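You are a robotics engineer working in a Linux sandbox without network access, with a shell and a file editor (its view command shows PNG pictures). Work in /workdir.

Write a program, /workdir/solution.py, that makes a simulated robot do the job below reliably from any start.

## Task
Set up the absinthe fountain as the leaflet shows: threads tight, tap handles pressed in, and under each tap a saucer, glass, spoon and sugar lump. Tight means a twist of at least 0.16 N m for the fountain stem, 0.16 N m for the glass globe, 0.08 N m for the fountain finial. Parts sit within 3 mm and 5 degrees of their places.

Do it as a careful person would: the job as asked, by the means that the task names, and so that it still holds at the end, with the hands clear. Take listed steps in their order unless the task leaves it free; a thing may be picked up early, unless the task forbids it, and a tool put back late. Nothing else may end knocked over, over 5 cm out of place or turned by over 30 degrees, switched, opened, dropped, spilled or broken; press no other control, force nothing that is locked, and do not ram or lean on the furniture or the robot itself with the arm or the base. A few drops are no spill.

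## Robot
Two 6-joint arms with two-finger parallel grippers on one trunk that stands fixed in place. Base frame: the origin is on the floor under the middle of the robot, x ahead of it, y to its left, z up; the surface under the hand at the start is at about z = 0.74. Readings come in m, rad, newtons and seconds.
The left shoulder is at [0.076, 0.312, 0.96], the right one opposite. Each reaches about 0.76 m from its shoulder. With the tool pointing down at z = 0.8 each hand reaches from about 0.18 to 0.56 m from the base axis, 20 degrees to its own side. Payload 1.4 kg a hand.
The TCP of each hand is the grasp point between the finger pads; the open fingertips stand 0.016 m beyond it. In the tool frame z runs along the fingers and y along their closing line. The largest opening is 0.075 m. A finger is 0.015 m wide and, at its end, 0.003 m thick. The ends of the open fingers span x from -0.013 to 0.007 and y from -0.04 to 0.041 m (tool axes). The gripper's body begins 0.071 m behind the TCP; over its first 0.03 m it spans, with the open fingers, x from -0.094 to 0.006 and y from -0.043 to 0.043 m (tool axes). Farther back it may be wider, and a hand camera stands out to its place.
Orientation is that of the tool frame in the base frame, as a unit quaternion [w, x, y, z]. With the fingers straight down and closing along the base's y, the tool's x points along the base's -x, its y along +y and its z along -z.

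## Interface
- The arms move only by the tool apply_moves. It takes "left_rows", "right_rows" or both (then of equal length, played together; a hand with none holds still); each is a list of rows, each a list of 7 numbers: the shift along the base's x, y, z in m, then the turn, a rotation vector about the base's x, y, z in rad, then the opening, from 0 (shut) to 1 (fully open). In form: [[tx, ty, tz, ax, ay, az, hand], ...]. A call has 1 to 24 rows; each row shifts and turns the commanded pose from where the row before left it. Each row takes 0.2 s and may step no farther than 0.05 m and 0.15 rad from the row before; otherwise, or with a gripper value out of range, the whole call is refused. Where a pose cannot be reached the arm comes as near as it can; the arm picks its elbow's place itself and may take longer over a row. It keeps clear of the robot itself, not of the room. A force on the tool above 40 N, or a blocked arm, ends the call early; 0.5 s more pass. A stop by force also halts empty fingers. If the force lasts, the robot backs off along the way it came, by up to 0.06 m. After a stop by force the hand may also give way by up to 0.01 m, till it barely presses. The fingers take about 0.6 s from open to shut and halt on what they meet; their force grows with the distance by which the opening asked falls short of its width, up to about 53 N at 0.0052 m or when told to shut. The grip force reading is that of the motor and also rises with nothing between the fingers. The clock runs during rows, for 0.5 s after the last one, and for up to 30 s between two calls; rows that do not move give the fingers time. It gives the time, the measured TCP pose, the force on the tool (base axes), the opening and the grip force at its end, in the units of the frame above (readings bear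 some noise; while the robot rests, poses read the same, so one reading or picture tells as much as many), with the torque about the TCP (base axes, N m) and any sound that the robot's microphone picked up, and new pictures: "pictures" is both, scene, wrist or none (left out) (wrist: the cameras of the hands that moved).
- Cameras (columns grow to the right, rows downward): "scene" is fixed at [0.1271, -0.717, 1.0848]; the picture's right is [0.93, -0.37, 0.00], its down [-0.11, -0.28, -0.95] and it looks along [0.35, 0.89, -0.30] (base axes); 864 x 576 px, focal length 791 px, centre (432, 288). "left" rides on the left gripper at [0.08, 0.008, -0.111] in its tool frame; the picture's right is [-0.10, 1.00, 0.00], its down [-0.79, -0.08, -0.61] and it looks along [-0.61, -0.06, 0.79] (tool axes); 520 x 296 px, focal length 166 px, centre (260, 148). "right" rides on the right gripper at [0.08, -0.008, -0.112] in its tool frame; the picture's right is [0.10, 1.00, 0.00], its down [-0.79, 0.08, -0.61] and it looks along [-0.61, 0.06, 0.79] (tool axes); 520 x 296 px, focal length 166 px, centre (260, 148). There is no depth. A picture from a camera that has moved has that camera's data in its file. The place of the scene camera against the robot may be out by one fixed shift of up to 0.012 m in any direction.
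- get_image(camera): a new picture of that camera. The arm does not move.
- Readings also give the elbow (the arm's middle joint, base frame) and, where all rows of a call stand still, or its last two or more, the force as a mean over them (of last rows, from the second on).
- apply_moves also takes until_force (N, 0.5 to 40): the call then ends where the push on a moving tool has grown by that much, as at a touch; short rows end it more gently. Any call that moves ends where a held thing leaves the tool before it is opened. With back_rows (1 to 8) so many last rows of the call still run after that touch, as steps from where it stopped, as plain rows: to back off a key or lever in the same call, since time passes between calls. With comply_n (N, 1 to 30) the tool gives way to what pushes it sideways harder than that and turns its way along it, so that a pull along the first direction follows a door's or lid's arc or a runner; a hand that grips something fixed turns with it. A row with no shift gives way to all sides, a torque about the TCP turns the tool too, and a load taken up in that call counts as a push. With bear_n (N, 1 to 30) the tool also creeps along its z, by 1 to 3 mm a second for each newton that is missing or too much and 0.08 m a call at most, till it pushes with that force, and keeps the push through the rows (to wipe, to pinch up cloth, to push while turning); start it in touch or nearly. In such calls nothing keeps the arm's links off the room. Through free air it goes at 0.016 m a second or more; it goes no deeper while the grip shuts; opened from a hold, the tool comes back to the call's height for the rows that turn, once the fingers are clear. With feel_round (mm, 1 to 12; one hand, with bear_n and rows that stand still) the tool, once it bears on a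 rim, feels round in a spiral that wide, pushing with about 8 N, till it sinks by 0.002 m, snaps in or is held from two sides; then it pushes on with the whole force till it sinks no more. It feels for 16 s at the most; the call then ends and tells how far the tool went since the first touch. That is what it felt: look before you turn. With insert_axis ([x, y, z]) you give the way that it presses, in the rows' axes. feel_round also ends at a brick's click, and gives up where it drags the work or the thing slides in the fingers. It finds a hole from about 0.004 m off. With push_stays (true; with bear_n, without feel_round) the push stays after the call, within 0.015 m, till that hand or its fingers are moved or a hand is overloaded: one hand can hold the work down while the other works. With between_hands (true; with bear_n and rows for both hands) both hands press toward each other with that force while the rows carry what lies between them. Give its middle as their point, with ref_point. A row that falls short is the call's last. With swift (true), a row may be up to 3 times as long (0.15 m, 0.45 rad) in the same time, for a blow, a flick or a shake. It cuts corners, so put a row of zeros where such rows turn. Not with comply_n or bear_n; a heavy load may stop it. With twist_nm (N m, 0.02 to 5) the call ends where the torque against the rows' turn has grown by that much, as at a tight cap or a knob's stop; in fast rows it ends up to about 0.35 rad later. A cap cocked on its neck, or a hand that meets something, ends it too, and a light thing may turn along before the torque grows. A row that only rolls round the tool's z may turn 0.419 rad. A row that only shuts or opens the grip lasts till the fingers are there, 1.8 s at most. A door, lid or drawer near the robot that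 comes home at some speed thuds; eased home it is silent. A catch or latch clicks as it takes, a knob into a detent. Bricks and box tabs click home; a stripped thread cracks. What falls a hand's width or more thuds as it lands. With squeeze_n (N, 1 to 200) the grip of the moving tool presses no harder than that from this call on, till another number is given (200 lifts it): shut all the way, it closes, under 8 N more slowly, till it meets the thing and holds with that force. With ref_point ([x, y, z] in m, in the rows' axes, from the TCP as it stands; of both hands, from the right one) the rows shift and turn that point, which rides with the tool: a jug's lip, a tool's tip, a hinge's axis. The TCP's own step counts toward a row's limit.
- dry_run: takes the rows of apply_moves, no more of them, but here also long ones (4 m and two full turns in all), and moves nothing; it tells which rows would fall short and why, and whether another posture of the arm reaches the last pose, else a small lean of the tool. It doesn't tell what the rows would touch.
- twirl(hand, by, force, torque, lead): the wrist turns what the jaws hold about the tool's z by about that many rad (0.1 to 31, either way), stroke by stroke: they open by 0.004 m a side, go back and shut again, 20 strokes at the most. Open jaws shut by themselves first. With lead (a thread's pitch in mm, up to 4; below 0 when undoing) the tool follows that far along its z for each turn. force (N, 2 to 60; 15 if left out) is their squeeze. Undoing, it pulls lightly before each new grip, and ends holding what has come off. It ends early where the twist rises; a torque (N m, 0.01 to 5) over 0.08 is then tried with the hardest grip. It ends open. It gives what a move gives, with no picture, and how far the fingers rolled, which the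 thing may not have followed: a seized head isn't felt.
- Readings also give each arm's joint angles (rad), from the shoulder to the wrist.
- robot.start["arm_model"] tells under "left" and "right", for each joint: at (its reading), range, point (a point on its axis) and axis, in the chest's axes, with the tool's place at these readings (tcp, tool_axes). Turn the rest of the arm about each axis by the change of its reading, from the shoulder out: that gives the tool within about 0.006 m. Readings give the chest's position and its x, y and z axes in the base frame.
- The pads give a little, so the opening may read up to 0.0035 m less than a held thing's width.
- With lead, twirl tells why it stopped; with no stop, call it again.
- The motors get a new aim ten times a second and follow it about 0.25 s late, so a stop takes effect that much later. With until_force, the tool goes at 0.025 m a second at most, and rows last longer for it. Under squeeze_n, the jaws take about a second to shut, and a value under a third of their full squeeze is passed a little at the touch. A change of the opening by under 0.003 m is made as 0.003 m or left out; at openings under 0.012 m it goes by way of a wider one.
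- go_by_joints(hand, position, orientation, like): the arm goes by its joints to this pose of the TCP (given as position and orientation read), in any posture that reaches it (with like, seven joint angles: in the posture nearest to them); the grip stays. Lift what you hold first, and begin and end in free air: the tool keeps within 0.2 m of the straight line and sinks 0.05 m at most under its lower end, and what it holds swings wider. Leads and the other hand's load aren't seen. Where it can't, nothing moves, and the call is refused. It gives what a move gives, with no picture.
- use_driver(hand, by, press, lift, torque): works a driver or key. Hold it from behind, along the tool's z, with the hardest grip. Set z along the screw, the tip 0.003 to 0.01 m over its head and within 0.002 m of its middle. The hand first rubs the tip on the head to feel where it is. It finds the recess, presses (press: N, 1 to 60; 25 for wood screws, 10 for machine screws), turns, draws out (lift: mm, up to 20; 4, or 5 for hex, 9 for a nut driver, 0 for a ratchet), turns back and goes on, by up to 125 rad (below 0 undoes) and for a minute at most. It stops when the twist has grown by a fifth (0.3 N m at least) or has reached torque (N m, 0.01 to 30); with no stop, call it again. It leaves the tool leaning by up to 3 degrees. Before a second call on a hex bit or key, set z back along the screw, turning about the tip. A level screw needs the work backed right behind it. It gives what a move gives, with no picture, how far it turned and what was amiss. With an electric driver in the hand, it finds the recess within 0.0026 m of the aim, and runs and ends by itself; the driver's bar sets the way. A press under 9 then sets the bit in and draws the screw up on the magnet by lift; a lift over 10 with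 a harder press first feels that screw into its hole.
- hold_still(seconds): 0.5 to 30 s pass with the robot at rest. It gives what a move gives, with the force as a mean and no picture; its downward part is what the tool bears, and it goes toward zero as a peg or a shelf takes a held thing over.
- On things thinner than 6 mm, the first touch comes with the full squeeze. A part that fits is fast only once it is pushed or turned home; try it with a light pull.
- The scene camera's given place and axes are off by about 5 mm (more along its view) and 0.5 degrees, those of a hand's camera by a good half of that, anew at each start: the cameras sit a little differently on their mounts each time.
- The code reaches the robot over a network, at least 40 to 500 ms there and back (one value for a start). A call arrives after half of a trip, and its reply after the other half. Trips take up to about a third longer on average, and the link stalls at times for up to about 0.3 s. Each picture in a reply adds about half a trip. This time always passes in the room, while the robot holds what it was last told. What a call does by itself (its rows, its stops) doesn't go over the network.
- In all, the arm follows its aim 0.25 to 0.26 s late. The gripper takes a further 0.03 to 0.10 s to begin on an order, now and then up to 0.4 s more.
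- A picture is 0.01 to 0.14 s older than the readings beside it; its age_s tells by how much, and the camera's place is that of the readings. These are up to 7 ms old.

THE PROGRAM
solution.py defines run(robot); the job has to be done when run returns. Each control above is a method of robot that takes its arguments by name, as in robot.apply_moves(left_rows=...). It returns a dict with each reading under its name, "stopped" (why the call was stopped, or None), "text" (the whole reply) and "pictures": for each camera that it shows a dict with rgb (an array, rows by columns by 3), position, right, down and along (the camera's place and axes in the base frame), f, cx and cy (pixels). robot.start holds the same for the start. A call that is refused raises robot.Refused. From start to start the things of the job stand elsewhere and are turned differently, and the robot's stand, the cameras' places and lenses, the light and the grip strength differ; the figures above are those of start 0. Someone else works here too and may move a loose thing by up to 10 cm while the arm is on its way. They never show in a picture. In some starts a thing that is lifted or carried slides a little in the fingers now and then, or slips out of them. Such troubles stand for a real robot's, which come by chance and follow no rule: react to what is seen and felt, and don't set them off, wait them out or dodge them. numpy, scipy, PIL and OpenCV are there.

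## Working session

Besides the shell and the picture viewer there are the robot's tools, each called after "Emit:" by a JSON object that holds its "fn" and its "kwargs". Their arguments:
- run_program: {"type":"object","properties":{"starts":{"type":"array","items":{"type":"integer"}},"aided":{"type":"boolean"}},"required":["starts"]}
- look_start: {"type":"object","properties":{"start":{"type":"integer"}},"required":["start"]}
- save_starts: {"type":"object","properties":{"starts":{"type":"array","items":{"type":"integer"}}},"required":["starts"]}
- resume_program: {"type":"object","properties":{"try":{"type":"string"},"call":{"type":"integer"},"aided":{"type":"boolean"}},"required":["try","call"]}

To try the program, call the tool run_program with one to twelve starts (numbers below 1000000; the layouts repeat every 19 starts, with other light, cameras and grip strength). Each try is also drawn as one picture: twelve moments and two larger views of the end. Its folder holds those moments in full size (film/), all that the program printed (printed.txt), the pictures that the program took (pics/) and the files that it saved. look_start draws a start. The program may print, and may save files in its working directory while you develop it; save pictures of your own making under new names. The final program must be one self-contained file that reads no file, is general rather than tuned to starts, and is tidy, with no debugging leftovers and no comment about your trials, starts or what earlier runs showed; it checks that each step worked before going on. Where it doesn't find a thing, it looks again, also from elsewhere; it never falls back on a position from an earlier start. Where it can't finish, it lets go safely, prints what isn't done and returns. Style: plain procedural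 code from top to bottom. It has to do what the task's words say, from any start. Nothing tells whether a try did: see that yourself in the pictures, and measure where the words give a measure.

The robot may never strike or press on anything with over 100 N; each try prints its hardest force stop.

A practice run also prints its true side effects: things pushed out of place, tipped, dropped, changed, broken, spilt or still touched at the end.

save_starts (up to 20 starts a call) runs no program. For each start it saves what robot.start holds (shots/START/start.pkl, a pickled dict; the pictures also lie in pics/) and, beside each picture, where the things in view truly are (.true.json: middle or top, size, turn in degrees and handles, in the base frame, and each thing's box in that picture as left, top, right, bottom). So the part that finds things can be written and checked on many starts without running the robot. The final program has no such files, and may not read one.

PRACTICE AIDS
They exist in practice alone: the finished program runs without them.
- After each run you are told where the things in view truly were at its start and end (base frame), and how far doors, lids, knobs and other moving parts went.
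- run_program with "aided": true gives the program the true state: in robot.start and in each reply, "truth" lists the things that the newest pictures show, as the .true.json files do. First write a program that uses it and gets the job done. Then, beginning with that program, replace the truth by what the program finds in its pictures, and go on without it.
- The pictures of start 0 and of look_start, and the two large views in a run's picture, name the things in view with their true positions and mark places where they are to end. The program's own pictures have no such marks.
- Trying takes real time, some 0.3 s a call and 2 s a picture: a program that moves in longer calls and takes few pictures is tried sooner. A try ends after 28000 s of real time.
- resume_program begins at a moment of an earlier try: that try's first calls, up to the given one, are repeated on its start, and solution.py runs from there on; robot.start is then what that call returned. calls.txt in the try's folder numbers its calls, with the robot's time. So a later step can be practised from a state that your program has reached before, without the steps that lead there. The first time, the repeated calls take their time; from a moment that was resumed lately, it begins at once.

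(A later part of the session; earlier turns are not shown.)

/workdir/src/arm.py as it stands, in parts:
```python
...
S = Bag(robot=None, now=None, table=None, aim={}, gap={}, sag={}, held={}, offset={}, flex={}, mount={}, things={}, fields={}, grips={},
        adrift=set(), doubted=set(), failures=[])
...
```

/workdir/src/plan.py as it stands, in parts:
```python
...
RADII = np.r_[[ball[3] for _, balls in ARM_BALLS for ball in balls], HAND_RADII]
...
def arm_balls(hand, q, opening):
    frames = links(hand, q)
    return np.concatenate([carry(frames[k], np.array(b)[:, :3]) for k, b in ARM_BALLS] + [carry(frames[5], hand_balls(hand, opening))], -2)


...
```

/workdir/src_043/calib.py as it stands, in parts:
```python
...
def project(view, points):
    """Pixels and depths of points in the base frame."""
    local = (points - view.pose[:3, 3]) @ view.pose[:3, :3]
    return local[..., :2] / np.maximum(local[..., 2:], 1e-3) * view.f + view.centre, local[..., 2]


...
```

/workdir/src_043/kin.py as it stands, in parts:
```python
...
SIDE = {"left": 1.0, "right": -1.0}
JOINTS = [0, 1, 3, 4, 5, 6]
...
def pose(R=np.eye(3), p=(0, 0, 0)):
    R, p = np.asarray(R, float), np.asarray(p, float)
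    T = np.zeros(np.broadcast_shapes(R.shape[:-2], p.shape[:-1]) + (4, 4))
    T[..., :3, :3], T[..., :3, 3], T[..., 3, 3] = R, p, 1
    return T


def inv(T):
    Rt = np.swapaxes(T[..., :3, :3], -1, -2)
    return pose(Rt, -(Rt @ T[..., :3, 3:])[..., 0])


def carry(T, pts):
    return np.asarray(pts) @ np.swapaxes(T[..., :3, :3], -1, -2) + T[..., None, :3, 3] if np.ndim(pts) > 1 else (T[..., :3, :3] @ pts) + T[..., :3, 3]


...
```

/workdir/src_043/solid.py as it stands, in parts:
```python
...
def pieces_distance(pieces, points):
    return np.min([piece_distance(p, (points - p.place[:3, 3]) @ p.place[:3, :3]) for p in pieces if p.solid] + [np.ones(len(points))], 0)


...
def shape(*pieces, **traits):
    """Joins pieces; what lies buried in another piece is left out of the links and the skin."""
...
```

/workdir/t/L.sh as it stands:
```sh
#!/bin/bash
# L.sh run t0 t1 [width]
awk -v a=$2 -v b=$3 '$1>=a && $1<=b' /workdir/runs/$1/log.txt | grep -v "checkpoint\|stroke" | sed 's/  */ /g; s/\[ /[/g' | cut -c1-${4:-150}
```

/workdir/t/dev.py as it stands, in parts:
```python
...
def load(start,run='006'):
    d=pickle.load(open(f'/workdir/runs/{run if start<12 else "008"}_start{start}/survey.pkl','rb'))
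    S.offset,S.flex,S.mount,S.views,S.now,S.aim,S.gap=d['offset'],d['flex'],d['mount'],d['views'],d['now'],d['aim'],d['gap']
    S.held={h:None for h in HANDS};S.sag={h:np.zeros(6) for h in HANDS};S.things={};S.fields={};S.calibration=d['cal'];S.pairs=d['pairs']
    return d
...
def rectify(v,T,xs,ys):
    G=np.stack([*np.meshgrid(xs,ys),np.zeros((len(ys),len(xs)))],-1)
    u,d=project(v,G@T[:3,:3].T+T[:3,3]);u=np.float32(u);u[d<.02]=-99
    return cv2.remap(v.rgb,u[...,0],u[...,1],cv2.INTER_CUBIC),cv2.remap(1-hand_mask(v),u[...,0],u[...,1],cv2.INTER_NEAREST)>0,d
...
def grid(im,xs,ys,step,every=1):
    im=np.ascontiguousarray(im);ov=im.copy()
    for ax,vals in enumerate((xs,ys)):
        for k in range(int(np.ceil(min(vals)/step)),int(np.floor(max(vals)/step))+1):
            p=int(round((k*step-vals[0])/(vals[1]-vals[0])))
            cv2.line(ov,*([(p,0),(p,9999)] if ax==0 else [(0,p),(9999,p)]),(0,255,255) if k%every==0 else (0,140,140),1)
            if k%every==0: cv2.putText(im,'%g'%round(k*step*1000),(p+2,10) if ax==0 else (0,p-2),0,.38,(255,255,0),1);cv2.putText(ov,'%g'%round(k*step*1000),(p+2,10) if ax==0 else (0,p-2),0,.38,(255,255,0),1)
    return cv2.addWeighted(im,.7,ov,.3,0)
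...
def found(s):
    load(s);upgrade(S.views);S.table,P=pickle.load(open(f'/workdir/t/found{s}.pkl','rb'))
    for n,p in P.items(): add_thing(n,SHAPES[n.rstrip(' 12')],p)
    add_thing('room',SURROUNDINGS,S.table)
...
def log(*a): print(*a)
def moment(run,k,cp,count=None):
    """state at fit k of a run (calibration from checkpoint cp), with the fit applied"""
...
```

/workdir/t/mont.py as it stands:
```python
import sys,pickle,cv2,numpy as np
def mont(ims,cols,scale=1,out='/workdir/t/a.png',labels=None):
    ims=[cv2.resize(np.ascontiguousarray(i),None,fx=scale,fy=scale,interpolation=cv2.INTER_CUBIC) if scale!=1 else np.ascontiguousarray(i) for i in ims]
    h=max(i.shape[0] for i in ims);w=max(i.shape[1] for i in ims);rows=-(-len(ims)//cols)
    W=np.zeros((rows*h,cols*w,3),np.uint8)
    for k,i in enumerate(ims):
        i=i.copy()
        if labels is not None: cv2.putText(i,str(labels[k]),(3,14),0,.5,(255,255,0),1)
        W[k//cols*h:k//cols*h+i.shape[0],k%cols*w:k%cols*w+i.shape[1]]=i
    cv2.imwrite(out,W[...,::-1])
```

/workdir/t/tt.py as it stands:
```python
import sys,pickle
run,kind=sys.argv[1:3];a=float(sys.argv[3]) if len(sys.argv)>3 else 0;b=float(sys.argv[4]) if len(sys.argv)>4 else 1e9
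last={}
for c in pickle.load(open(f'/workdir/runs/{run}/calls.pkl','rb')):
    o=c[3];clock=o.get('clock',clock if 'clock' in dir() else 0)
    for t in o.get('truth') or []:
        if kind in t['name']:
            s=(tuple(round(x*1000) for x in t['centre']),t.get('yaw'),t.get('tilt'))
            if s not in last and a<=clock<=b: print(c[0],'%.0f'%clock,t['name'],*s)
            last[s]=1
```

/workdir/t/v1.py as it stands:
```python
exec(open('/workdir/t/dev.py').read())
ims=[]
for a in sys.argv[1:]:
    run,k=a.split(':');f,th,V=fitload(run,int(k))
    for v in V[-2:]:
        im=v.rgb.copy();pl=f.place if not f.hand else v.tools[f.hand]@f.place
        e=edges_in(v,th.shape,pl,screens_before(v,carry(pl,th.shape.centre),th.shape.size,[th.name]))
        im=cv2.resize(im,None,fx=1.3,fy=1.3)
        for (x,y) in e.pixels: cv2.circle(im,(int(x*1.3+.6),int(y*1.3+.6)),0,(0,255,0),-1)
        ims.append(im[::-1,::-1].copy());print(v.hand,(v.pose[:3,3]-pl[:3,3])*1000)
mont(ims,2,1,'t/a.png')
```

```bash
cd /workdir; cat > t/sb.py <<'E'
exec(open('/workdir/t/dev.py').read())
import re
for d in sorted(glob.glob('runs/04[234]_start*')):
    ns=[int(m) for m in re.findall(r'#(\d+) apply_moves.*would meet the rob',open(d+'/log.txt').read())]
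    if not ns: continue
    C={c[0]:c for c in pickle.load(open(d+'/calls.pkl','rb'))}
    for n in ns[:2]:
        c=C[n];h='left' if 'left_rows' in c[2] else 'right';q=np.array(c[3][h+'_joint angles'])[JOINTS]
        P=arm_balls(h,q,.05);r=RADII
        k=np.argmin(np.hypot(P[9:,0]-.06,P[9:,1]-.3*SIDE[h])-r[9:])+9
        print(d[5:],n,h,q.round(2),'near',k,len(P),P[k].round(3),'%.3f'%(np.hypot(P[k,0]-.06,P[k,1]-.3*SIDE[h])-r[k]))
C={c[0]:c for c in pickle.load(open('runs/044_start40/calls.pkl','rb'))}
f,th,V=moment('044_start40',197,'guard')
for n in (1402,1403,1404,1405):
    c=C[n];o=c[3]
    if 'clock' not in o: continue
    print(n,o['clock'],o['left_position'],o['left_joint angles'],o['left_force'],o['left_moment'],o['left_elbow'],len(c[2].get('left_rows',[])))
o=C[1404][3];S.now=o;q=np.array(o['left_joint angles'])[JOINTS]+S.offset['left']
P=arm_balls('left',q,.02)
for n,t in S.things.items():
    if not t.hand:
        D=pieces_distance(t.shape.pieces,carry(inv(t.pose),P))-RADII
        if D.min()<.06: print(n,D.argmin(),D.min().round(3),P[D.argmin()])
print(np.array(C[1404][2]['left_rows']).round(3))
E
python3 t/sb.py; grep "#1404" runs/044_start40/log.txt
```

```text
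042_start37 386 left [-0.47  0.03  2.71  0.12  1.76  0.57] near 147 148 [0.177 0.297 0.865] 0.097
043_start40 1774 left [ 1.33  1.35  0.5   1.18  1.95 -1.73] near 9 148 [ 0.185 -0.215  1.011] 0.483
043_start52 560 left [-0.59  0.08  2.67  0.06  1.69  0.44] near 147 148 [0.178 0.327 0.862] 0.101
044_start40 792 left [ 0.07 -0.12  2.76  0.22  1.82  0.82] near 147 148 [0.16  0.215 0.875] 0.111
044_start40 794 left [ 0.07 -0.12  2.76  0.22  1.82  0.82] near 147 148 [0.16  0.215 0.875] 0.111
044_start45 391 left [-0.56  0.22  2.5   0.17  1.56 -0.03] near 147 148 [0.168 0.38  0.871] 0.115
044_start45 843 left [ 0.37 -0.6   2.83 -0.47  1.94  0.07] near 9 148 [0.154 0.263 1.074] 0.055
044_start52 483 left [-0.59  0.14  2.57  0.18  1.57 -0.07] near 147 148 [0.147 0.379 0.877] 0.097
1402 2321.5 [0.2946, 0.4665, 1.0398] [-0.637, -0.096, 0.0, 1.681, 1.183, 1.494, -0.166] [1.1, -1.6, -0.1] [-0.02, -0.03, 0.0] [0.056, 0.2971, 1.2231] 0
1403 2326.5 [0.6018, 0.3189, 1.2577] [-0.049, 0.25, 0.0, 1.084, 0.363, 1.51, -0.052] [-6.7, 2.4, -1.6] [0.06, -0.04, 0.05] [0.1448, 0.3038, 1.216] 19
1404 2329.1 [0.6047, 0.3191, 1.2597] [0.033, 0.262, 0.0, 1.084, 0.335, 1.756, -0.182] [-9.1, 3.2, -2.1] [-0.04, -0.05, -0.01] [0.1491, 0.2969, 1.2152] 19
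1405 2330.4 [0.6051, 0.318, 1.2599] [0.023, 0.265, 0.0, 1.072, 0.349, 1.71, -0.171] [-4.5, 1.6, -0.2] [0.02, -0.11, 0.0] [0.1488, 0.2981, 1.2149] 0
globe 147 0.046 [0.46  0.335 1.176]
room 71 0.041 [0.615 0.34  1.242]
[[ 0.003 -0.01  -0.008 -0.     0.015 -0.025  0.283]
 [ 0.005 -0.02  -0.015 -0.     0.029 -0.05   0.283]
 [ 0.004 -0.025 -0.019  0.     0.036 -0.062  0.283]
 [ 0.002 -0.025 -0.019  0.001  0.036 -0.062  0.283]
 [ 0.001 -0.025 -0.019  0.001  0.036 -0.062  0.283]
 [-0.001 -0.025 -0.019  0.001  0.036 -0.062  0.283]
 [-0.003 -0.025 -0.019  0.002  0.036 -0.061  0.283]
 [-0.005 -0.025 -0.019  0.002  0.036 -0.061  0.283]
 [-0.006 -0.025 -0.019  0.003  0.036 -0.061  0.283]
 [-0.008 -0.024 -0.019  0.003  0.036 -0.06   0.283]
 [-0.01  -0.024 -0.019  0.004  0.036 -0.06   0.283]
 [-0.007 -0.022 -0.02   0.004  0.032 -0.052  0.283]
 [ 0.002 -0.02  -0.025  0.003  0.02  -0.031  0.283]
 [ 0.    -0.019 -0.025  0.003  0.02  -0.03   0.283]
 [-0.001 -0.018 -0.026  0.004  0.019 -0.03   0.283]
 [-0.003 -0.018 -0.026  0.004  0.019 -0.029  0.283]
 [-0.005 -0.017 -0.026  0.005  0.019 -0.029  0.283]
 [-0.005 -0.013 -0.021  0.004  0.015 -0.023  0.283]
 [-0.003 -0.006 -0.011  0.002  0.007 -0.011  0.283]]
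 2326    #1404 apply_moves stopped in row 9 (left hand): the force on the tool passed its limit at 42 N (the readings are from after the stop); the commanded pose is now the measured one
```

```bash
cd /workdir; cat > t/sb.py <<'E'
exec(open('/workdir/t/dev.py').read())
f,th,V=moment('044_start40',197,'guard')
print(S.table.round(3), carry(inv(S.table),np.array([.615,.33,1.25])))
found(2);X=np.array([.62,.33,1.25]);ims=[]
for v in S.views:
    (u,w),d=[a[0] for a in project(v,X[None])]
    if d>.05 and 0<u<520 and 0<w<296:
        im=v.rgb.copy();cv2.circle(im,(int(u),int(w)),4,(0,255,0),1);ims.append(im[::-1,::-1].copy())
print(len(ims))
from PIL import Image
ims=ims[:3]+[cv2.resize(np.array(Image.open(f'shots/2/pics/000_scene.png').convert('RGB')),(444,296))]
mont(ims,2,1,'t/a.png')
E
python3 t/sb.py; ls runs/044_start40/film
```

```text
[[ 0.998 -0.055  0.017  0.425]
 [ 0.055  0.998 -0.003  0.36 ]
 [-0.017  0.004  1.     0.739]
 [ 0.     0.     0.     1.   ]] [ 0.179 -0.038  0.515]
8
00_0s.png
01_74s.png
02_233s.png
03_442s.png
04_831s.png
05_1138s.png
06_1728s.png
07_2360s.png
08_2906s.png
09_3391s.png
10_4174s.png
11_4808s.png
```

View /workdir/t/a.png

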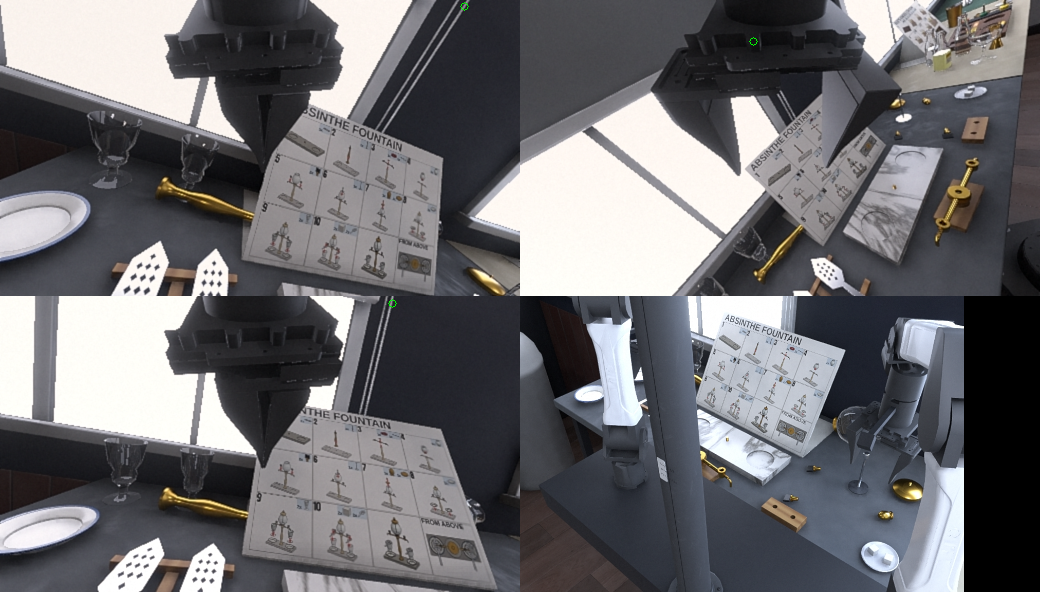

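```bash
cd /workdir; cat > t/sb.py <<'E'
exec(open('/workdir/t/dev.py').read())
ims=[]
for s in (2,7,11):
    found(s)
    ys=np.linspace(.75,-.75,600);zs=np.linspace(1.0,0,400)
    for x in (.18,):
        T=S.table@pose(np.array([[0,0,1],[1,0,0],[0,1,0.]]),(x,0,0))
        A=[]
        for v in S.views:
            im,ok,d=rectify(v,T,ys,zs);ok&=(im.sum(-1)>0)
            A.append((ok[:250].mean(),im*ok[...,None]))
        A.sort(key=lambda a:-a[0])
        ims+=[grid(a[1],ys,zs,.1,2) for a in A[:2]]
mont(ims,2,1,'t/a.png')
E
python3 t/sb.py
```

```text
(no output)
```

View /workdir/t/a.png

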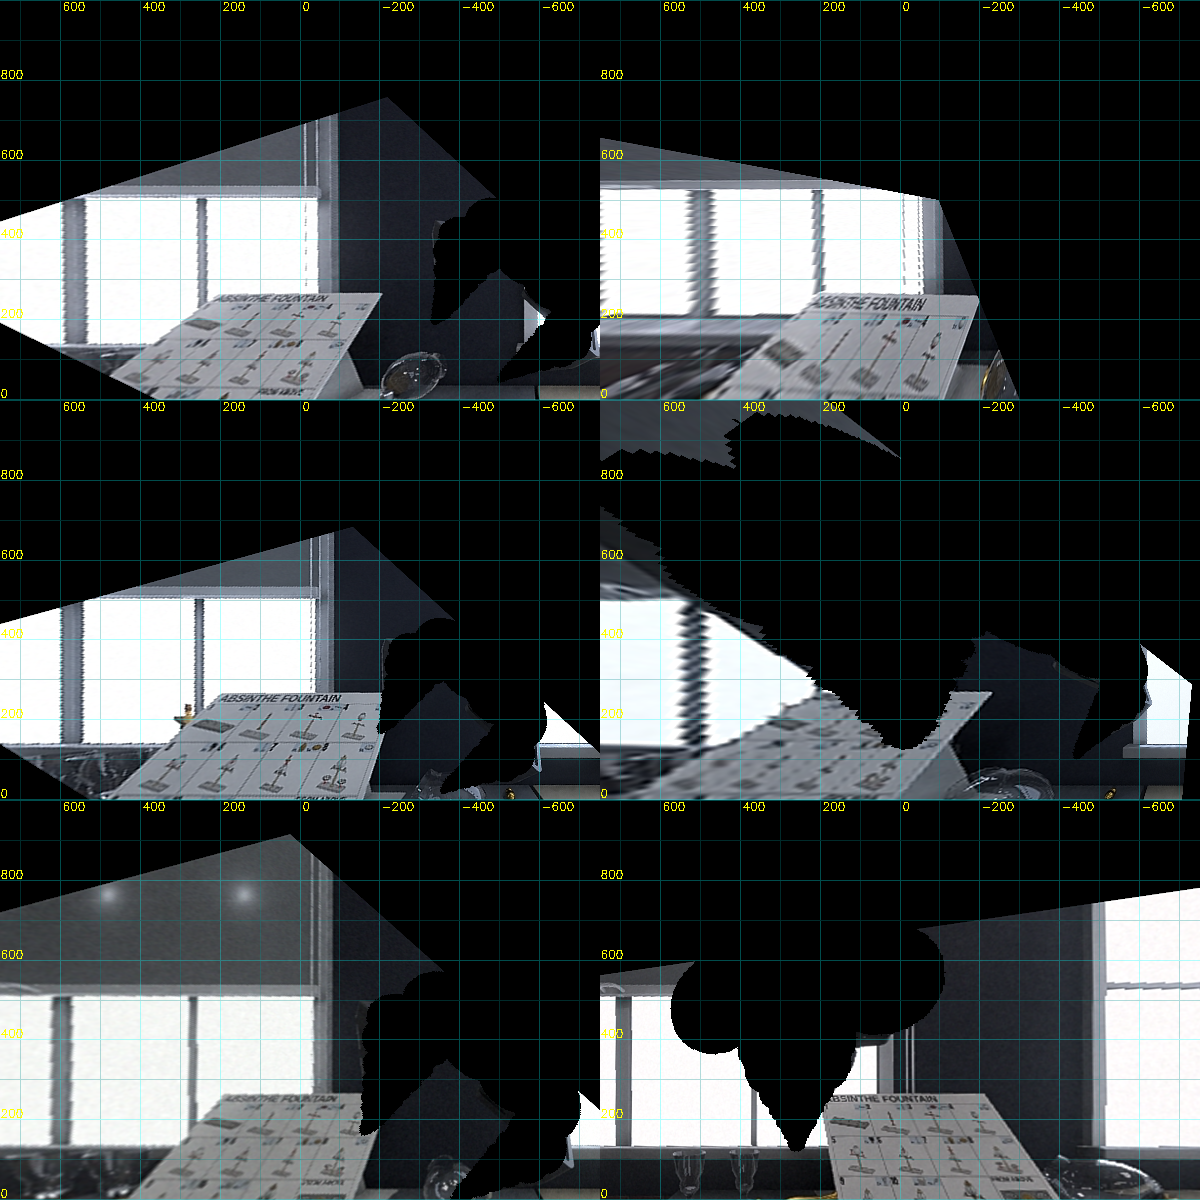

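```bash
cd /workdir; n=$(grep -n "globe did not go in" runs/044_start39/log.txt | head -1 | cut -d: -f1); sed -n "$((n-22)),$((n+75))p" runs/044_start39/log.txt | sed 's/  */ /g; s/\[ /[/g; s/ M\[.*//' | cut -c1-130; python3 t/tt.py 044_start39 globe 900 1300 | awk '{print $2,$5,$6,$7,$9}' | tr '\n' ';' | cut -c1-1500; python3 t/tt.py 044_start39 stem 700 1700
```

```text
 798 [58] inspect bar d[0.3 -0. 0.4] r[0. -0. -0.] sup [54 44] [169 129]
 798 off [-0.1 -0.1 -0.6] 0.4 deg
 798 TRUE washer par [0. 0.] nom [0. 1.] z 234 yaw -13 tilt 0
 798 checkpoint washer call 455 cpu 60
 798 ===== globe left c2.0 at [0. 0. 137.7] w66/75 p5/5 to [492.5 217.8 988.8] final
 814 [60] place globe d[0.5 0.5 0.5] r[-0.1 0. -0.2] sup [73] [44]
 817 [61] place globe d[1.7 2.6 0.4] r[-0.6 0.2 -1. ] sup [61 65] [42 75]
 824 [62] place globe d[1.2 0.1 -0.4] r[-0.3 0.3 -0.6] sup [56 63 44] [41 72 112]
 828 shut, expected 65.9 F[1.8 -1.9 0.7]
 832 [63] hold globe d[2.3 1.9 1. ] r[-0. -0.4 0.3] sup [62] [75]
 850 [64] hold globe d[-2.4 0.2 0.8] r[-0. -0.4 0.2] sup [35 24] [110 185]
 850 [65] align globe d[-2.1 -2.3 1.7] r[0.1 -0.8 -0.6] sup [39 30] [116 186]
 850 [67] align bar d[3. 3.3 0.2] r[-0. 0. 0.3] sup [0 54] [0 137]
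 856 [69] align globe d[-0.8 -0.9 1.1] r[0. -0.4 -0.1] sup [51 35] [111 187]
 856 [71] align bar d[0.7 0.4 -0.2] r[-0. -0. -0.1] sup [0 56] [0 140]
 868 dab [0. 0. 0.] [0.3 -0.3 -0. ] h 6.1 mouth 4.6 F[0.2 -0.2 -3.2]
 877 dab [-0.7 0.8 0. ] [-0.2 -0.5 0. ] h 6.3 mouth 4.6 F[0.4 -0.1 -2.1]
 889 dab [-0.4 1.1 0. ] [-0.3 0.7 0. ] h 6.6 mouth 4.6 F[0.1 -0.4 -3. ]
 897 dab [-1.6 -0.5 0. ] [-0.2 -0.9 0. ] h 6.5 mouth 4.6 F[0.3 0.6 -2.6]
 904 dab [-1.6 -0.5 0. ] [-1.4 -0.5 0. ] h 6.3 mouth 4.6 F[-0.7 0.3 -4.5]
 913 dab [1.6 0.1 -0. ] [2.5 -0.4 -0.1] h 6.2 mouth 4.6 F[0.4 -0.4 -3.9]
 922 dab [1.1 1.5 -0. ] [2.1 1.3 -0.1] h 6.5 mouth 4.6 F[0.8 -0.1 -2.6]
 926 TROUBLE the globe did not go in
 943 [73] hold globe d[2. -0.2 -5. ] r[0. 2.2 -0.1] sup [44 45] [119 179]
 943 [74] align globe d[-0. -0.1 -0.3] r[0. 0.3 -0.1] sup [44 46] [117 181]
 943 [76] align bar d[-3.7 -0.7 -0.4] r[0. -0. 0.2] sup [0 45] [0 112]
 951 [78] align globe d[0.1 0.1 -0.5] r[0. 0.3 -0.1] sup [43 39] [115 209]
 951 [80] align bar d[-0.5 -0.3 -0.1] r[0. -0. 0.2] sup [0 46] [0 105]
 958 dab [0. 0. 0.] [0.3 -0.5 -0. ] h 5.6 mouth 4.6 F[0.7 0.2 -4. ]
 963 dab [-0.5 0.8 0. ] [-0.6 0.9 0. ] h 10.0 mouth 4.6 F[-0.6 -0.3 -3.6]
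 978 dab [-1. -1. 0.] [-1.1 -0.9 0. ] h 5.6 mouth 4.6 F[0.3 -0.2 -2.1]
 986 dab [1. 1.2 -0. ] [1.1 1. -0. ] h 5.7 mouth 4.6 F[-0.5 -0.2 -3.1]
 995 dab [0.9 -1.4 -0. ] [0.6 -1.7 -0. ] h 5.4 mouth 4.6 F[0.1 -0.5 -3.8]
 1009 dab [-1.9 0.8 0. ] [-1.6 1.3 0. ] h 5.4 mouth 4.6 F[0.8 -0.5 -2.6]
 1025 dab [2.3 -0.6 -0.1] [1.6 -0.9 -0. ] h 5.8 mouth 4.6 F[-0.4 -0.6 -2.7]
 1031 TROUBLE the globe did not go in
 1049 [82] hold globe d[1. 1.9 0.2] r[-0. 0.2 0.5] sup [38 53] [119 166]
 1049 [83] align globe d[-0. -0. 0.] r[0. 0.2 -0.1] sup [39 53] [114 163]
 1049 [85] align bar d[-1.9 1. 0.3] r[-0.1 0. -0. ] sup [0 55] [0 139]
 1059 [87] align globe d[0.3 -0.4 -0.6] r[0. 0.4 -0.3] sup [44 53] [117 175]
 1059 [89] align bar d[-0.2 0.2 -0.2] r[-0. 0. -0.] sup [0 55] [0 139]
 1080 dab [0. 0. 0.] [0.2 -0.9 -0. ] h 4.7 mouth 4.6 F[0.5 -0.6 -0.7]
 1097 dab [0.4 1. -0. ] [0.1 1.4 -0. ] h 4.7 mouth 4.6 F[0. -1.1 -2.8]
 1111 dab [-1.3 -0.3 0. ] [-1.9 -0.3 0. ] h 4.7 mouth 4.6 F[-1.1 0.6 -2.8]
 1120 dab [1.2 0.1 -0. ] [2. -1.2 -0.1] h 4.9 mouth 4.6 F[0.2 -1.3 -0.6]
 1128 dab [1. 0.4 -0. ] [2.3 -0.4 -0.1] h 5.2 mouth 4.6 F[3.1 -1.2 -0.8]
 1143 dab [0.6 0.5 -0. ] [0.6 -0.2 -0. ] h 4.9 mouth 4.6 F[1.1 -1.6 -0.8]
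 1153 dab [-0.8 1.1 0. ] [-0.6 0.9 0. ] h 4.6 mouth 4.6 F[0.6 0.4 -1.6]
 1162 TROUBLE the globe did not go in
 1169 ===== aside globe [556.3 470.9 732. ] 0.0
 1179 [91] hold globe d[0.3 0.8 -1.1] r[-0. 0.2 0.3] sup [35] [118]
 1185 handed [0.8 0.9 0.5] F[-1. 0.4 -0.1]
 1191 [92] place globe d[3. -0.9 0.8] r[0.2 0.1 -0. ] sup [42] [76]
 1191 ===== globe left c1.7 at [0. 0. 137.9] w67/75 p42/41 to [490. 221.7 988.3] final
 1195 [93] place globe d[-0.2 -1.1 0.1] r[0.1 -0. -0. ] sup [63] [101]
 1198 [94] place globe d[1.5 0.4 0.7] r[0.2 -0.2 -0.1] sup [57 45] [93 130]
 1204 [95] place globe d[0.4 0.3 -0.2] r[0. -0.6 -0.5] sup [62 49 59] [100 123 170]
 1211 shut, expected 66.7 F[-0.1 -0.1 0.1]
 1215 [96] hold globe d[-0.3 0.5 1.3] r[0. -0.6 -0. ] sup [52] [159]
 1233 [97] hold globe d[0.3 -1.8 0.5] r[0.4 0.4 -0.4] sup [3 8] [153 247]
 1233 [98] hold again globe d[1. -0.1 -4.7] r[0.1 2.3 -0.3] sup [29 50] [100 169]
 1233 TROUBLE the globe moved in the fingers
 1253 [99] hold globe d[0.8 0.2 -1. ] r[-0. 0.4 -0.1] sup [37 34] [100 209]
 1253 [100] align globe d[-0.1 -0.1 -0.2] r[0. 0. -0.1] sup [34 32] [104 213]
 1253 [102] align bar d[1.6 -1.3 -0.4] r[0. 0. 0.4] sup [0 40] [0 96]
 1261 [104] align globe d[0.2 0.6 -0.2] r[-0.1 0. 0.1] sup [37 34] [100 218]
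 1261 [106] align bar d[-0.2 -0.5 -0.3] r[-0. 0. -0.1] sup [0 42] [0 82]
 1272 dab [0. 0. 0.] [1.6 -0.6 -0. ] h 6.3 mouth 4.6 F[0.9 0.3 -1.4]
 1281 dab [-0.4 0.3 0. ] [0.1 0. -0. ] h 6.2 mouth 4.6 F[-0.1 -0.1 -2.3]
 1291 dab [-1.4 -0.4 0. ] [-1. -0.1 0. ] h 6.4 mouth 4.6 F[-0.2 -0.1 -2.2]
 1303 dab [-0.6 1.7 0. ] [1.2 2.2 -0. ] h 6.0 mouth 4.6 F[0.8 0.1 -1.5]
 1311 dab [-0.6 1.7 0. ] [0.9 0.7 -0. ] h 6.2 mouth 4.6 F[0.3 0.6 -2. ]
 1321 dab [-0.6 1.7 0. ] [0.1 -0.2 -0. ] h 6.2 mouth 4.6 F[1.8 -1.3 -2.7]
 1332 dab [-0.6 1.7 0. ] [-1.3 1.5 0. ] h 6.3 mouth 4.6 F[0. -0.1 -1.4]
 1339 TROUBLE the globe did not go in
 1356 [108] hold globe d[-1.6 -2.2 0.7] r[0.2 -0.2 -0.6] sup [49 32] [103 178]
 1356 [109] align globe d[-0.9 -0.9 1.2] r[0.1 -0.4 -0.2] sup [50 34] [103 172]
 1356 [111] align bar d[0.5 2. 0.5] r[-0. 0. -0.2] sup [0 48] [0 112]
 1361 [113] align globe d[-0.2 -0.4 -1.5] r[0. 0.9 -0.1] sup [40 33] [104 172]
 1361 [115] align bar d[0.3 0.6 0.5] r[-0. 0. -0.2] sup [0 52] [0 114]
 1370 dab [0. 0. 0.] [-0.1 0.2 0. ] h 8.3 mouth 4.6 F[-0.4 -0.1 -2.7]
 1378 dab [1.4 0.5 -0. ] [2.9 0.1 -0.1] h 8.4 mouth 4.6 F[0.5 -0.4 -1.5]
 1390 dab [0.9 -0.9 -0. ] [1.9 -1.2 -0. ] h 8.4 mouth 4.6 F[1. 0. -2.3]
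 1401 dab [-0.5 -1.3 0. ] [-0.3 -1.5 0. ] h 8.4 mouth 4.6 F[0.4 -0.4 -3.6]
 1410 dab [1.4 0.5 -0. ] [1. 0.5 -0. ] h 8.6 mouth 4.6 F[2.2 -1.8 -1.1]
 1421 dab [-0.9 1.2 0. ] [-0.4 1.6 0. ] h 8.6 mouth 4.6 F[0.5 -0.8 -1.9]
 1432 dab [-1.5 -0.4 0. ] [-1.4 -0.3 0. ] h 8.5 mouth 4.6 F[0.5 -0.7 -2.2]
 1439 TROUBLE the globe did not go in
 1446 ===== aside globe [603.8 503.8 730.8] 0.0
 1457 [117] hold globe d[-0.5 -0.5 3.3] r[0. -1.1 -0.2] sup [21] [107]
 1462 settle blocked [-3.7 -1.2 -5. ] [-6.7 -3. -11.8] F[-1.9 -1.3 -2.3]
 1466 handed [4.9 0.9 6.1] F[0.1 1.1 0.5]
 1470 [118] place globe d[4.7 3.7 -0.7] r[-0.1 0.1 0. ] sup [33] [105]
 1470 ===== globe left c1.7 at [0. 0. 137.9] w67/75 p42/41 to [492.3 222.6 988.7] final
 1475 [119] place globe d[-0.7 2.7 0.4] r[-0.1 -0. 0. ] sup [73] [99]
 1478 [120] place globe d[1.2 1.7 0.7] r[0.4 -0.6 0.1] sup [73 71] [107 123]
 1486 [121] place globe d[-0.1 0.8 0.3] r[0.8 -0.9 0.3] sup [73 77 49] [103 126 163]
 1491 shut, expected 66.7 F[0.3 0.1 0.1]
901 (493, 238, 1071) 3;904 (496, 238, 1070) 1;906 (496, 237, 1073) 3;909 (497, 237, 1072) 3;910 (497, 237, 1070) 3;912 (498, 238, 1070) 2;913 (499, 238, 1070) 1;914 (496, 239, 1074) 3;917 (496, 239, 1073) 3;918 (496, 240, 1074) 3;919 (497, 240, 1072) 3;920 (497, 240, 1070) 3;921 (498, 240, 1070) 2;922 (499, 240, 1070) 2;924 (497, 239, 1073) 3;925 (496, 237, 1074) 3;926 (497, 237, 1086) 3;930 (497, 237, 1087) 3;935 (493, 241, 1080) 3;939 (493, 240, 1080) 2;945 (496, 239, 1085) 1;946 (495, 238, 1077) 1;948 (494, 239, 1079) 1;949 (494, 239, 1072) 1;950 (494, 238, 1073) 0;951 (493, 238, 1074) 0;954 (493, 238, 1072) 0;955 (493, 238, 1073) 0;956 (493, 238, 1070) 0;957 (494, 238, 1070) 0;958 (494, 238, 1070) 1;960 (492, 239, 1073) 0;961 (492, 239, 1074) 0;963 (493, 239, 1075) 1;965 (492, 237, 1079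) 0;969 (491, 237, 1077) 0;970 (492, 237, 1078) 1;973 (492, 237, 1077) 1;974 (492, 237, 1072) 1;976 (492, 236, 1070) 1;978 (493, 236, 1070) 1;980 (493, 238, 1073) 1;982 (494, 237, 1074) 1;984 (494, 237, 1070) 1;985 (494, 237, 1070) 1;986 (495, 237, 1070) 1;987 (494, 237, 1074) 1;988 (493, 238, 1075) 1;990 (493, 237, 1074) 1;991 (494, 236, 1074) 1;992 (494, 236, 1071) 1;994 (495, 235, 1070) 1;995 (496, 235, 1070) 1;997 (491, 237, 1071) 1;998 (491, 236, 1074) 1;999 (491, 237, 1075) 1;1003 (491, 237, 1075) 1;1004 (491, 237, 1074) 1;1005 (491, 238, 1072) 1;1006 (491, 238, 1071) 1;1007 (491, 237, 1070) 1;1008 (492, 237, 1070) 1;1009 (493, 237, 1070) 1;1011 (495, 236, 1072) 1;1012 (495, 239, 1073
```

```bash
cd /workdir; python3 t/tt.py 044_start39 globe 1560 4000 | tail -3;  python3 t/tt.py 044_start39 stem 500 4000|tail -3; python3 t/tt.py 044_start39 bar 500 4000|tail -3; python3 t/tt.py 044_start39 globe 850 1440 | awk '{print $7}' | sort | uniq -c | head -8;  t/L.sh 044_start39 1490 1720 120 | grep "dab\|TROU\|align\|turned\|pulled\| at " | sed 's/ M\[.*//'; python3 t/v1.py 044_start39:69 044_start39:87
```

```text
1188 1896 glass globe (492, 233, 1061) -129.0 0
1191 1900 glass globe (492, 234, 1061) -138.0 0
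1204 1917 glass globe (492, 233, 1061) -138.0 0
322 594 fountain stem (492, 233, 880) 170.0 0
325 598 fountain stem (492, 233, 880) 157.0 0
1200 1912 fountain stem (492, 234, 880) 157.0 0
1262 2011 tap bar (493, 234, 975) -89.0 1
1268 2023 tap bar (493, 234, 975) -90.0 1
1346 2158 tap bar (492, 234, 975) -90.0 1
     45 1070)
     49 1071)
     33 1072)
     44 1073)
     36 1074)
     28 1075)
     13 1076)
      3 1077)
 1512 [124] align globe d[-0.2 -0. -1.7] r[0. 1.4 -0. ] sup [44 40] [166 257]
 1512 [126] align bar d[-1.1 -2.4 -0. ] r[0. 0. 0.2] sup [0 56] [0 150]
 1520 [128] align globe d[-0.1 0.2 0. ] r[0. 0.4 -0.1] sup [41 41] [161 258]
 1520 [130] align bar d[0.4 -0. -0.1] r[-0. 0. -0.2] sup [0 56] [0 139]
 1532 dab [0. 0. 0.] [2. -2. -0.1] h 2.1 mouth 4.6 F[-0.1 -0.1 -5.5]
 1543 dab [0.2 -0.2 -0. ] [0.7 -0.1 -0. ] h 6.3 mouth 4.6 F[-0.3 -0.3 -0.6]
 1558 dab [-0.9 -0.9 0. ] [2.4 -2.6 -0.1] h 2.3 mouth 4.6 F[5.5 -2.3 -2.2]
 1566 dab [-0.9 -0.9 0. ] [2.1 -4.2 -0.1] h 2.3 mouth 4.6 F[2. -0.4 -2.9]
 1579 dab [-0.9 -0.9 0. ] [2.7 -2.5 -0.1] h 2.6 mouth 4.6 F[4.8 -0.6 -1.9]
 1588 dab [-0.9 -0.9 0. ] [1.6 -2.6 -0. ] h 2.7 mouth 4.6 F[-0.2 -0.8 -0.9]
 1597 dab [-0.9 -0.9 0. ] [2.3 -2.1 -0.1] h 2.7 mouth 4.6 F[2. -1. -1.2]
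 1604 TROUBLE the globe did not go in
 1621 [133] align globe d[0.3 0.2 0.6] r[0.1 -0.2 -0.1] sup [39 54] [161 208]
 1621 [135] align bar d[1.2 -1.6 0.4] r[-0.2 0. 0.3] sup [50 56] [35 132]
 1630 [137] align globe d[0. 0. -0.9] r[0.1 0.2 -0.1] sup [39 51] [156 229]
 1630 [139] align bar d[-0.4 -0.5 0. ] r[-0.2 -0. 0.2] sup [40 54] [84 136]
 1641 dab [0. 0. 0.] [2.9 0.9 -0.1] h 1.0 mouth 4.6 F[2.1 -0.4 -2.1]
 1656 turned [5.6 -3.7 1.3] F[2.7 -0.9 4.4]
 1660 pulled [4.3 -3.1 0.1] F[0.2 -1.4 -11.2]
left [-131.574   14.445   63.944]
right [-111.088 -205.825   86.127]
left [-97.915 -82.424  62.196]
right [  79.576 -257.076   24.722]
```

View /workdir/t/a.png

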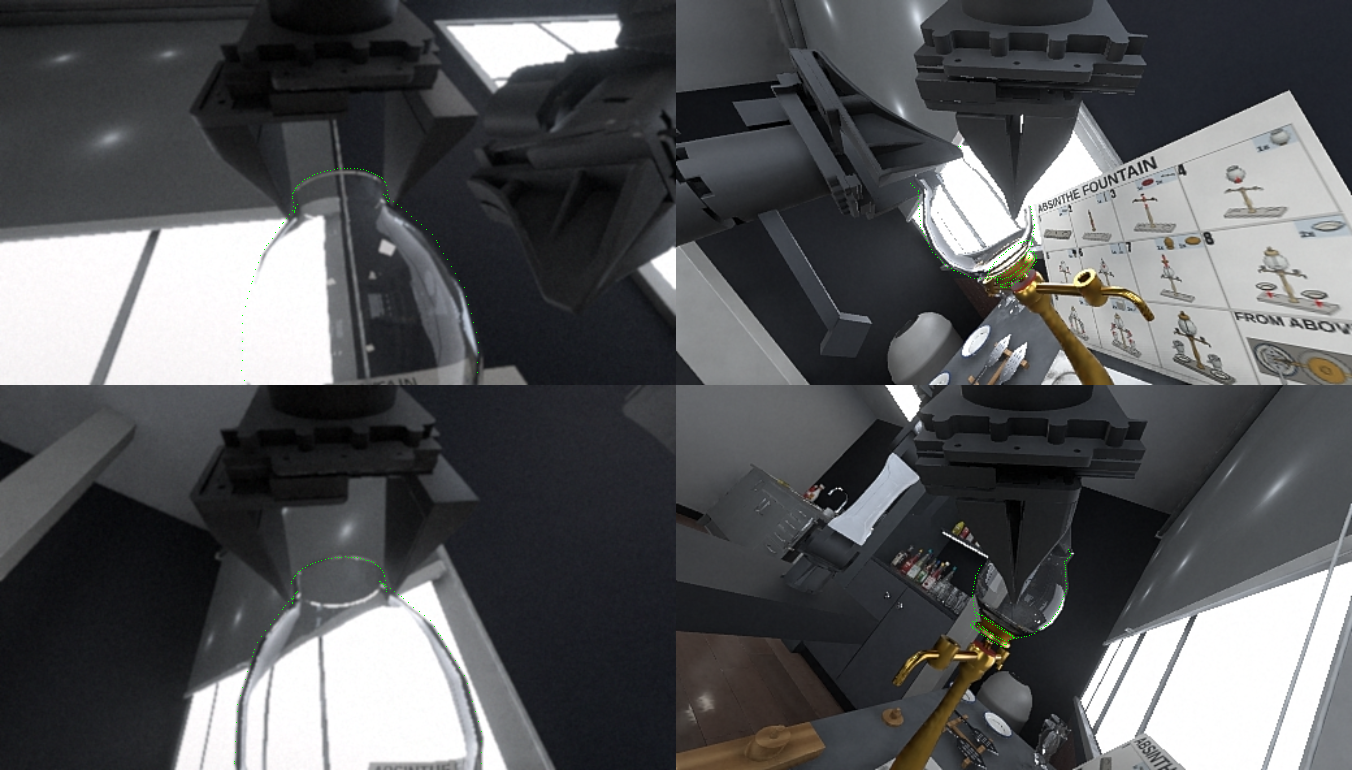

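```bash
cd /workdir; for r in 39 40 43 52 68; do echo "== $r"; grep -B3 "sits off" runs/044_start$r/log.txt | grep -v "^--\|inspect" | sed 's/  */ /g; s/\[ /[/g' | tr '\n' ' ' | sed 's/TROUBLE/\n/g; s/REVIEW/\nREV/g' | cut -c1-170; echo; done
```

```text
== 39
 3773 off [-1.5 -1.4 -0.5] 1.6 deg  3773 TRUE sugar 1 par [-1.9 0. ] nom [0. 2.] z 139 yaw 1 tilt 0  3773 
 the sugar 1 sits off its place  3950 off [0.3 5.2 -0. ] 2.2 deg  3950 TRUE sugar 1 par [-0.9 6. ] nom [1. 8.] z 139 yaw 1 tilt 0  3950 
 the sugar 1 sits off its place  4045 off [2.1 -1.9 -0.6] 2.6 deg  4045 TRUE sugar 1 par [2.1 -1.4] nom [4. -1.] z 139 yaw -3 tilt 0  4045 
 the sugar 1 sits off its place  4278 off [-4.8 -3. -0.7] 1.5 deg  4278 TRUE sugar 2 par [-4.9 -3. ] nom [-4. 0.] z 139 yaw 1 tilt 0  4278 
 the sugar 2 sits off its place  4343 off [-5.2 -2.6 -0.5] 1.6 deg  4343 TRUE sugar 2 par [-4.9 -3. ] nom [-4. 0.] z 139 yaw 1 tilt 0  4343 
 the sugar 2 sits off its place  4559 off [2.5 -1.3 -1.2] 0.6 deg  4559 TRUE spoon 1 par [1.9 -1.6] nom [1.9 0.4] z 130 yaw -1 tilt 0  4559 
REV the spoon 1 sits off its place  4868 off [-2.5 1.9 -0.1] 2.5 deg  4868 TRUE sugar 1 par [-3.9 2.6] nom [-4. 4.] z 139 yaw -1 tilt 0  4868 
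 the sugar 1 sits off its place  4972 off [3.2 -1.8 -0.7] 2.5 deg  4972 TRUE sugar 1 par [2.1 -1.4] nom [2. -0.] z 139 yaw -1 tilt 0  4972 
 the sugar 1 sits off its place  5068 off [3. -1.7 -0.4] 3.1 deg  5068 TRUE sugar 1 par [2.1 -1.4] nom [2. -0.] z 139 yaw 0 tilt 0  5068 
 the sugar 1 sits off its place  5218 off [0.3 -0.2 0.2] 3.7 deg  5218 
REV the handle 1 sits off its place 

== 40
 3444 off [-1.5 0.7 0.9] 0.7 deg  3444 TRUE glass 1 par [-1. 0.] nom [-1. 2.] z 66 yaw 5 tilt 0  3444 
 the glass 1 sits off its place  3571 off [1.2 -2.6 1.4] 1.2 deg  3571 TRUE glass 1 par [1. -3.] nom [0. -1.] z 66 yaw 20 tilt 0  3571 
 the glass 1 sits off its place  3710 off [1.1 -2.5 1.5] 0.7 deg  3710 TRUE glass 1 par [2. -2.] nom [1. -1.] z 66 yaw 39 tilt 0  3710 
 the glass 1 sits off its place 

== 43
 1681 off [-0.4 -0.3 -0.2] 6.1 deg  1681 
 the handle 2 sits off its place  1715 off [0.3 -0.3 0.5] 1.4 deg  1715 
 the handle 2 sits off its place  3490 off [0. 2.4 0.8] 0.7 deg  3490 TRUE glass 2 par [-1. 2.] nom [-1.2 2.2] z 66 yaw -1 tilt 0  3490 
 the glass 2 sits off its place  3592 off [2.3 -1.1 1.3] 0.8 deg  3592 TRUE glass 2 par [3. -1.] nom [1.8 -0.8] z 66 yaw 4 tilt 0  3592 
 the glass 2 sits off its place 

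== 52
 1969 off [-0.2 0.2 -0.1] 3.2 deg  1969 TRUE handle 2 par [116. -417.9] nom [116. -417.9] z -8 yaw 20 tilt 105  1969 
 the handle 2 sits off its place  2007 off [-0.8 0.1 1.3] 1.0 deg  2007 TRUE handle 2 par [116. -416.9] nom [116. -416.9] z -8 yaw 20 tilt 105  2007 
 the handle 2 sits off its place  2124 off [0.1 0.2 1.1] 3.1 deg  2124 TRUE handle 2 par [116. -416.9] nom [116. -416.9] z -8 yaw 20 tilt 105  2124 
 the handle 2 sits off its place  3580 off [-0.8 1.1 -0.7] 0.3 deg  3580 TRUE spoon 1 par [-1.1 1.1] nom [-2.2 2. ] z 130 yaw 0 tilt 0  3580 
 the spoon 1 sits off its place  3703 off [1.6 -2.2 -0.8] 1.3 deg  3703 TRUE spoon 1 par [0.9 -1.9] nom [-0.2 -1. ] z 130 yaw 0 tilt 0  3703 
 the spoon 1 sits off its place 

== 68
 1931 off [0.7 2.4 1.2] 0.5 deg  1931 TRUE guard par [0. 2.] nom [0. 2.] z 313 yaw -15 tilt 0  1931 
 the guard sits off its place  2002 off [1.2 3. 0.7] 0.4 deg  2002 TRUE guard par [0. 2.] nom [0. 2.] z 313 yaw -15 tilt 0  2002 
 the guard sits off its place  2918 off [0.2 -2.1 2.3] 4.0 deg  2918 TRUE saucer 2 par [-0.2 -2.8] nom [-0.2 -2.8] z 11 yaw 13 tilt 4  2918 
 the saucer 2 sits off its place  3358 off [1.1 1.8 -0.5] 0.3 deg  3358 TRUE spoon 1 par [1.9 1.3] nom [0. 1.2] z 130 yaw 0 tilt 0  3358 
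 the spoon 1 sits off its place  3460 off [-0.8 -2.2 -0.2] 0.2 deg  3460 TRUE spoon 1 par [0.9 -2.7] nom [-1. -2.8] z 130 yaw 0 tilt 0  3460 
 the spoon 1 sits off its place 
```

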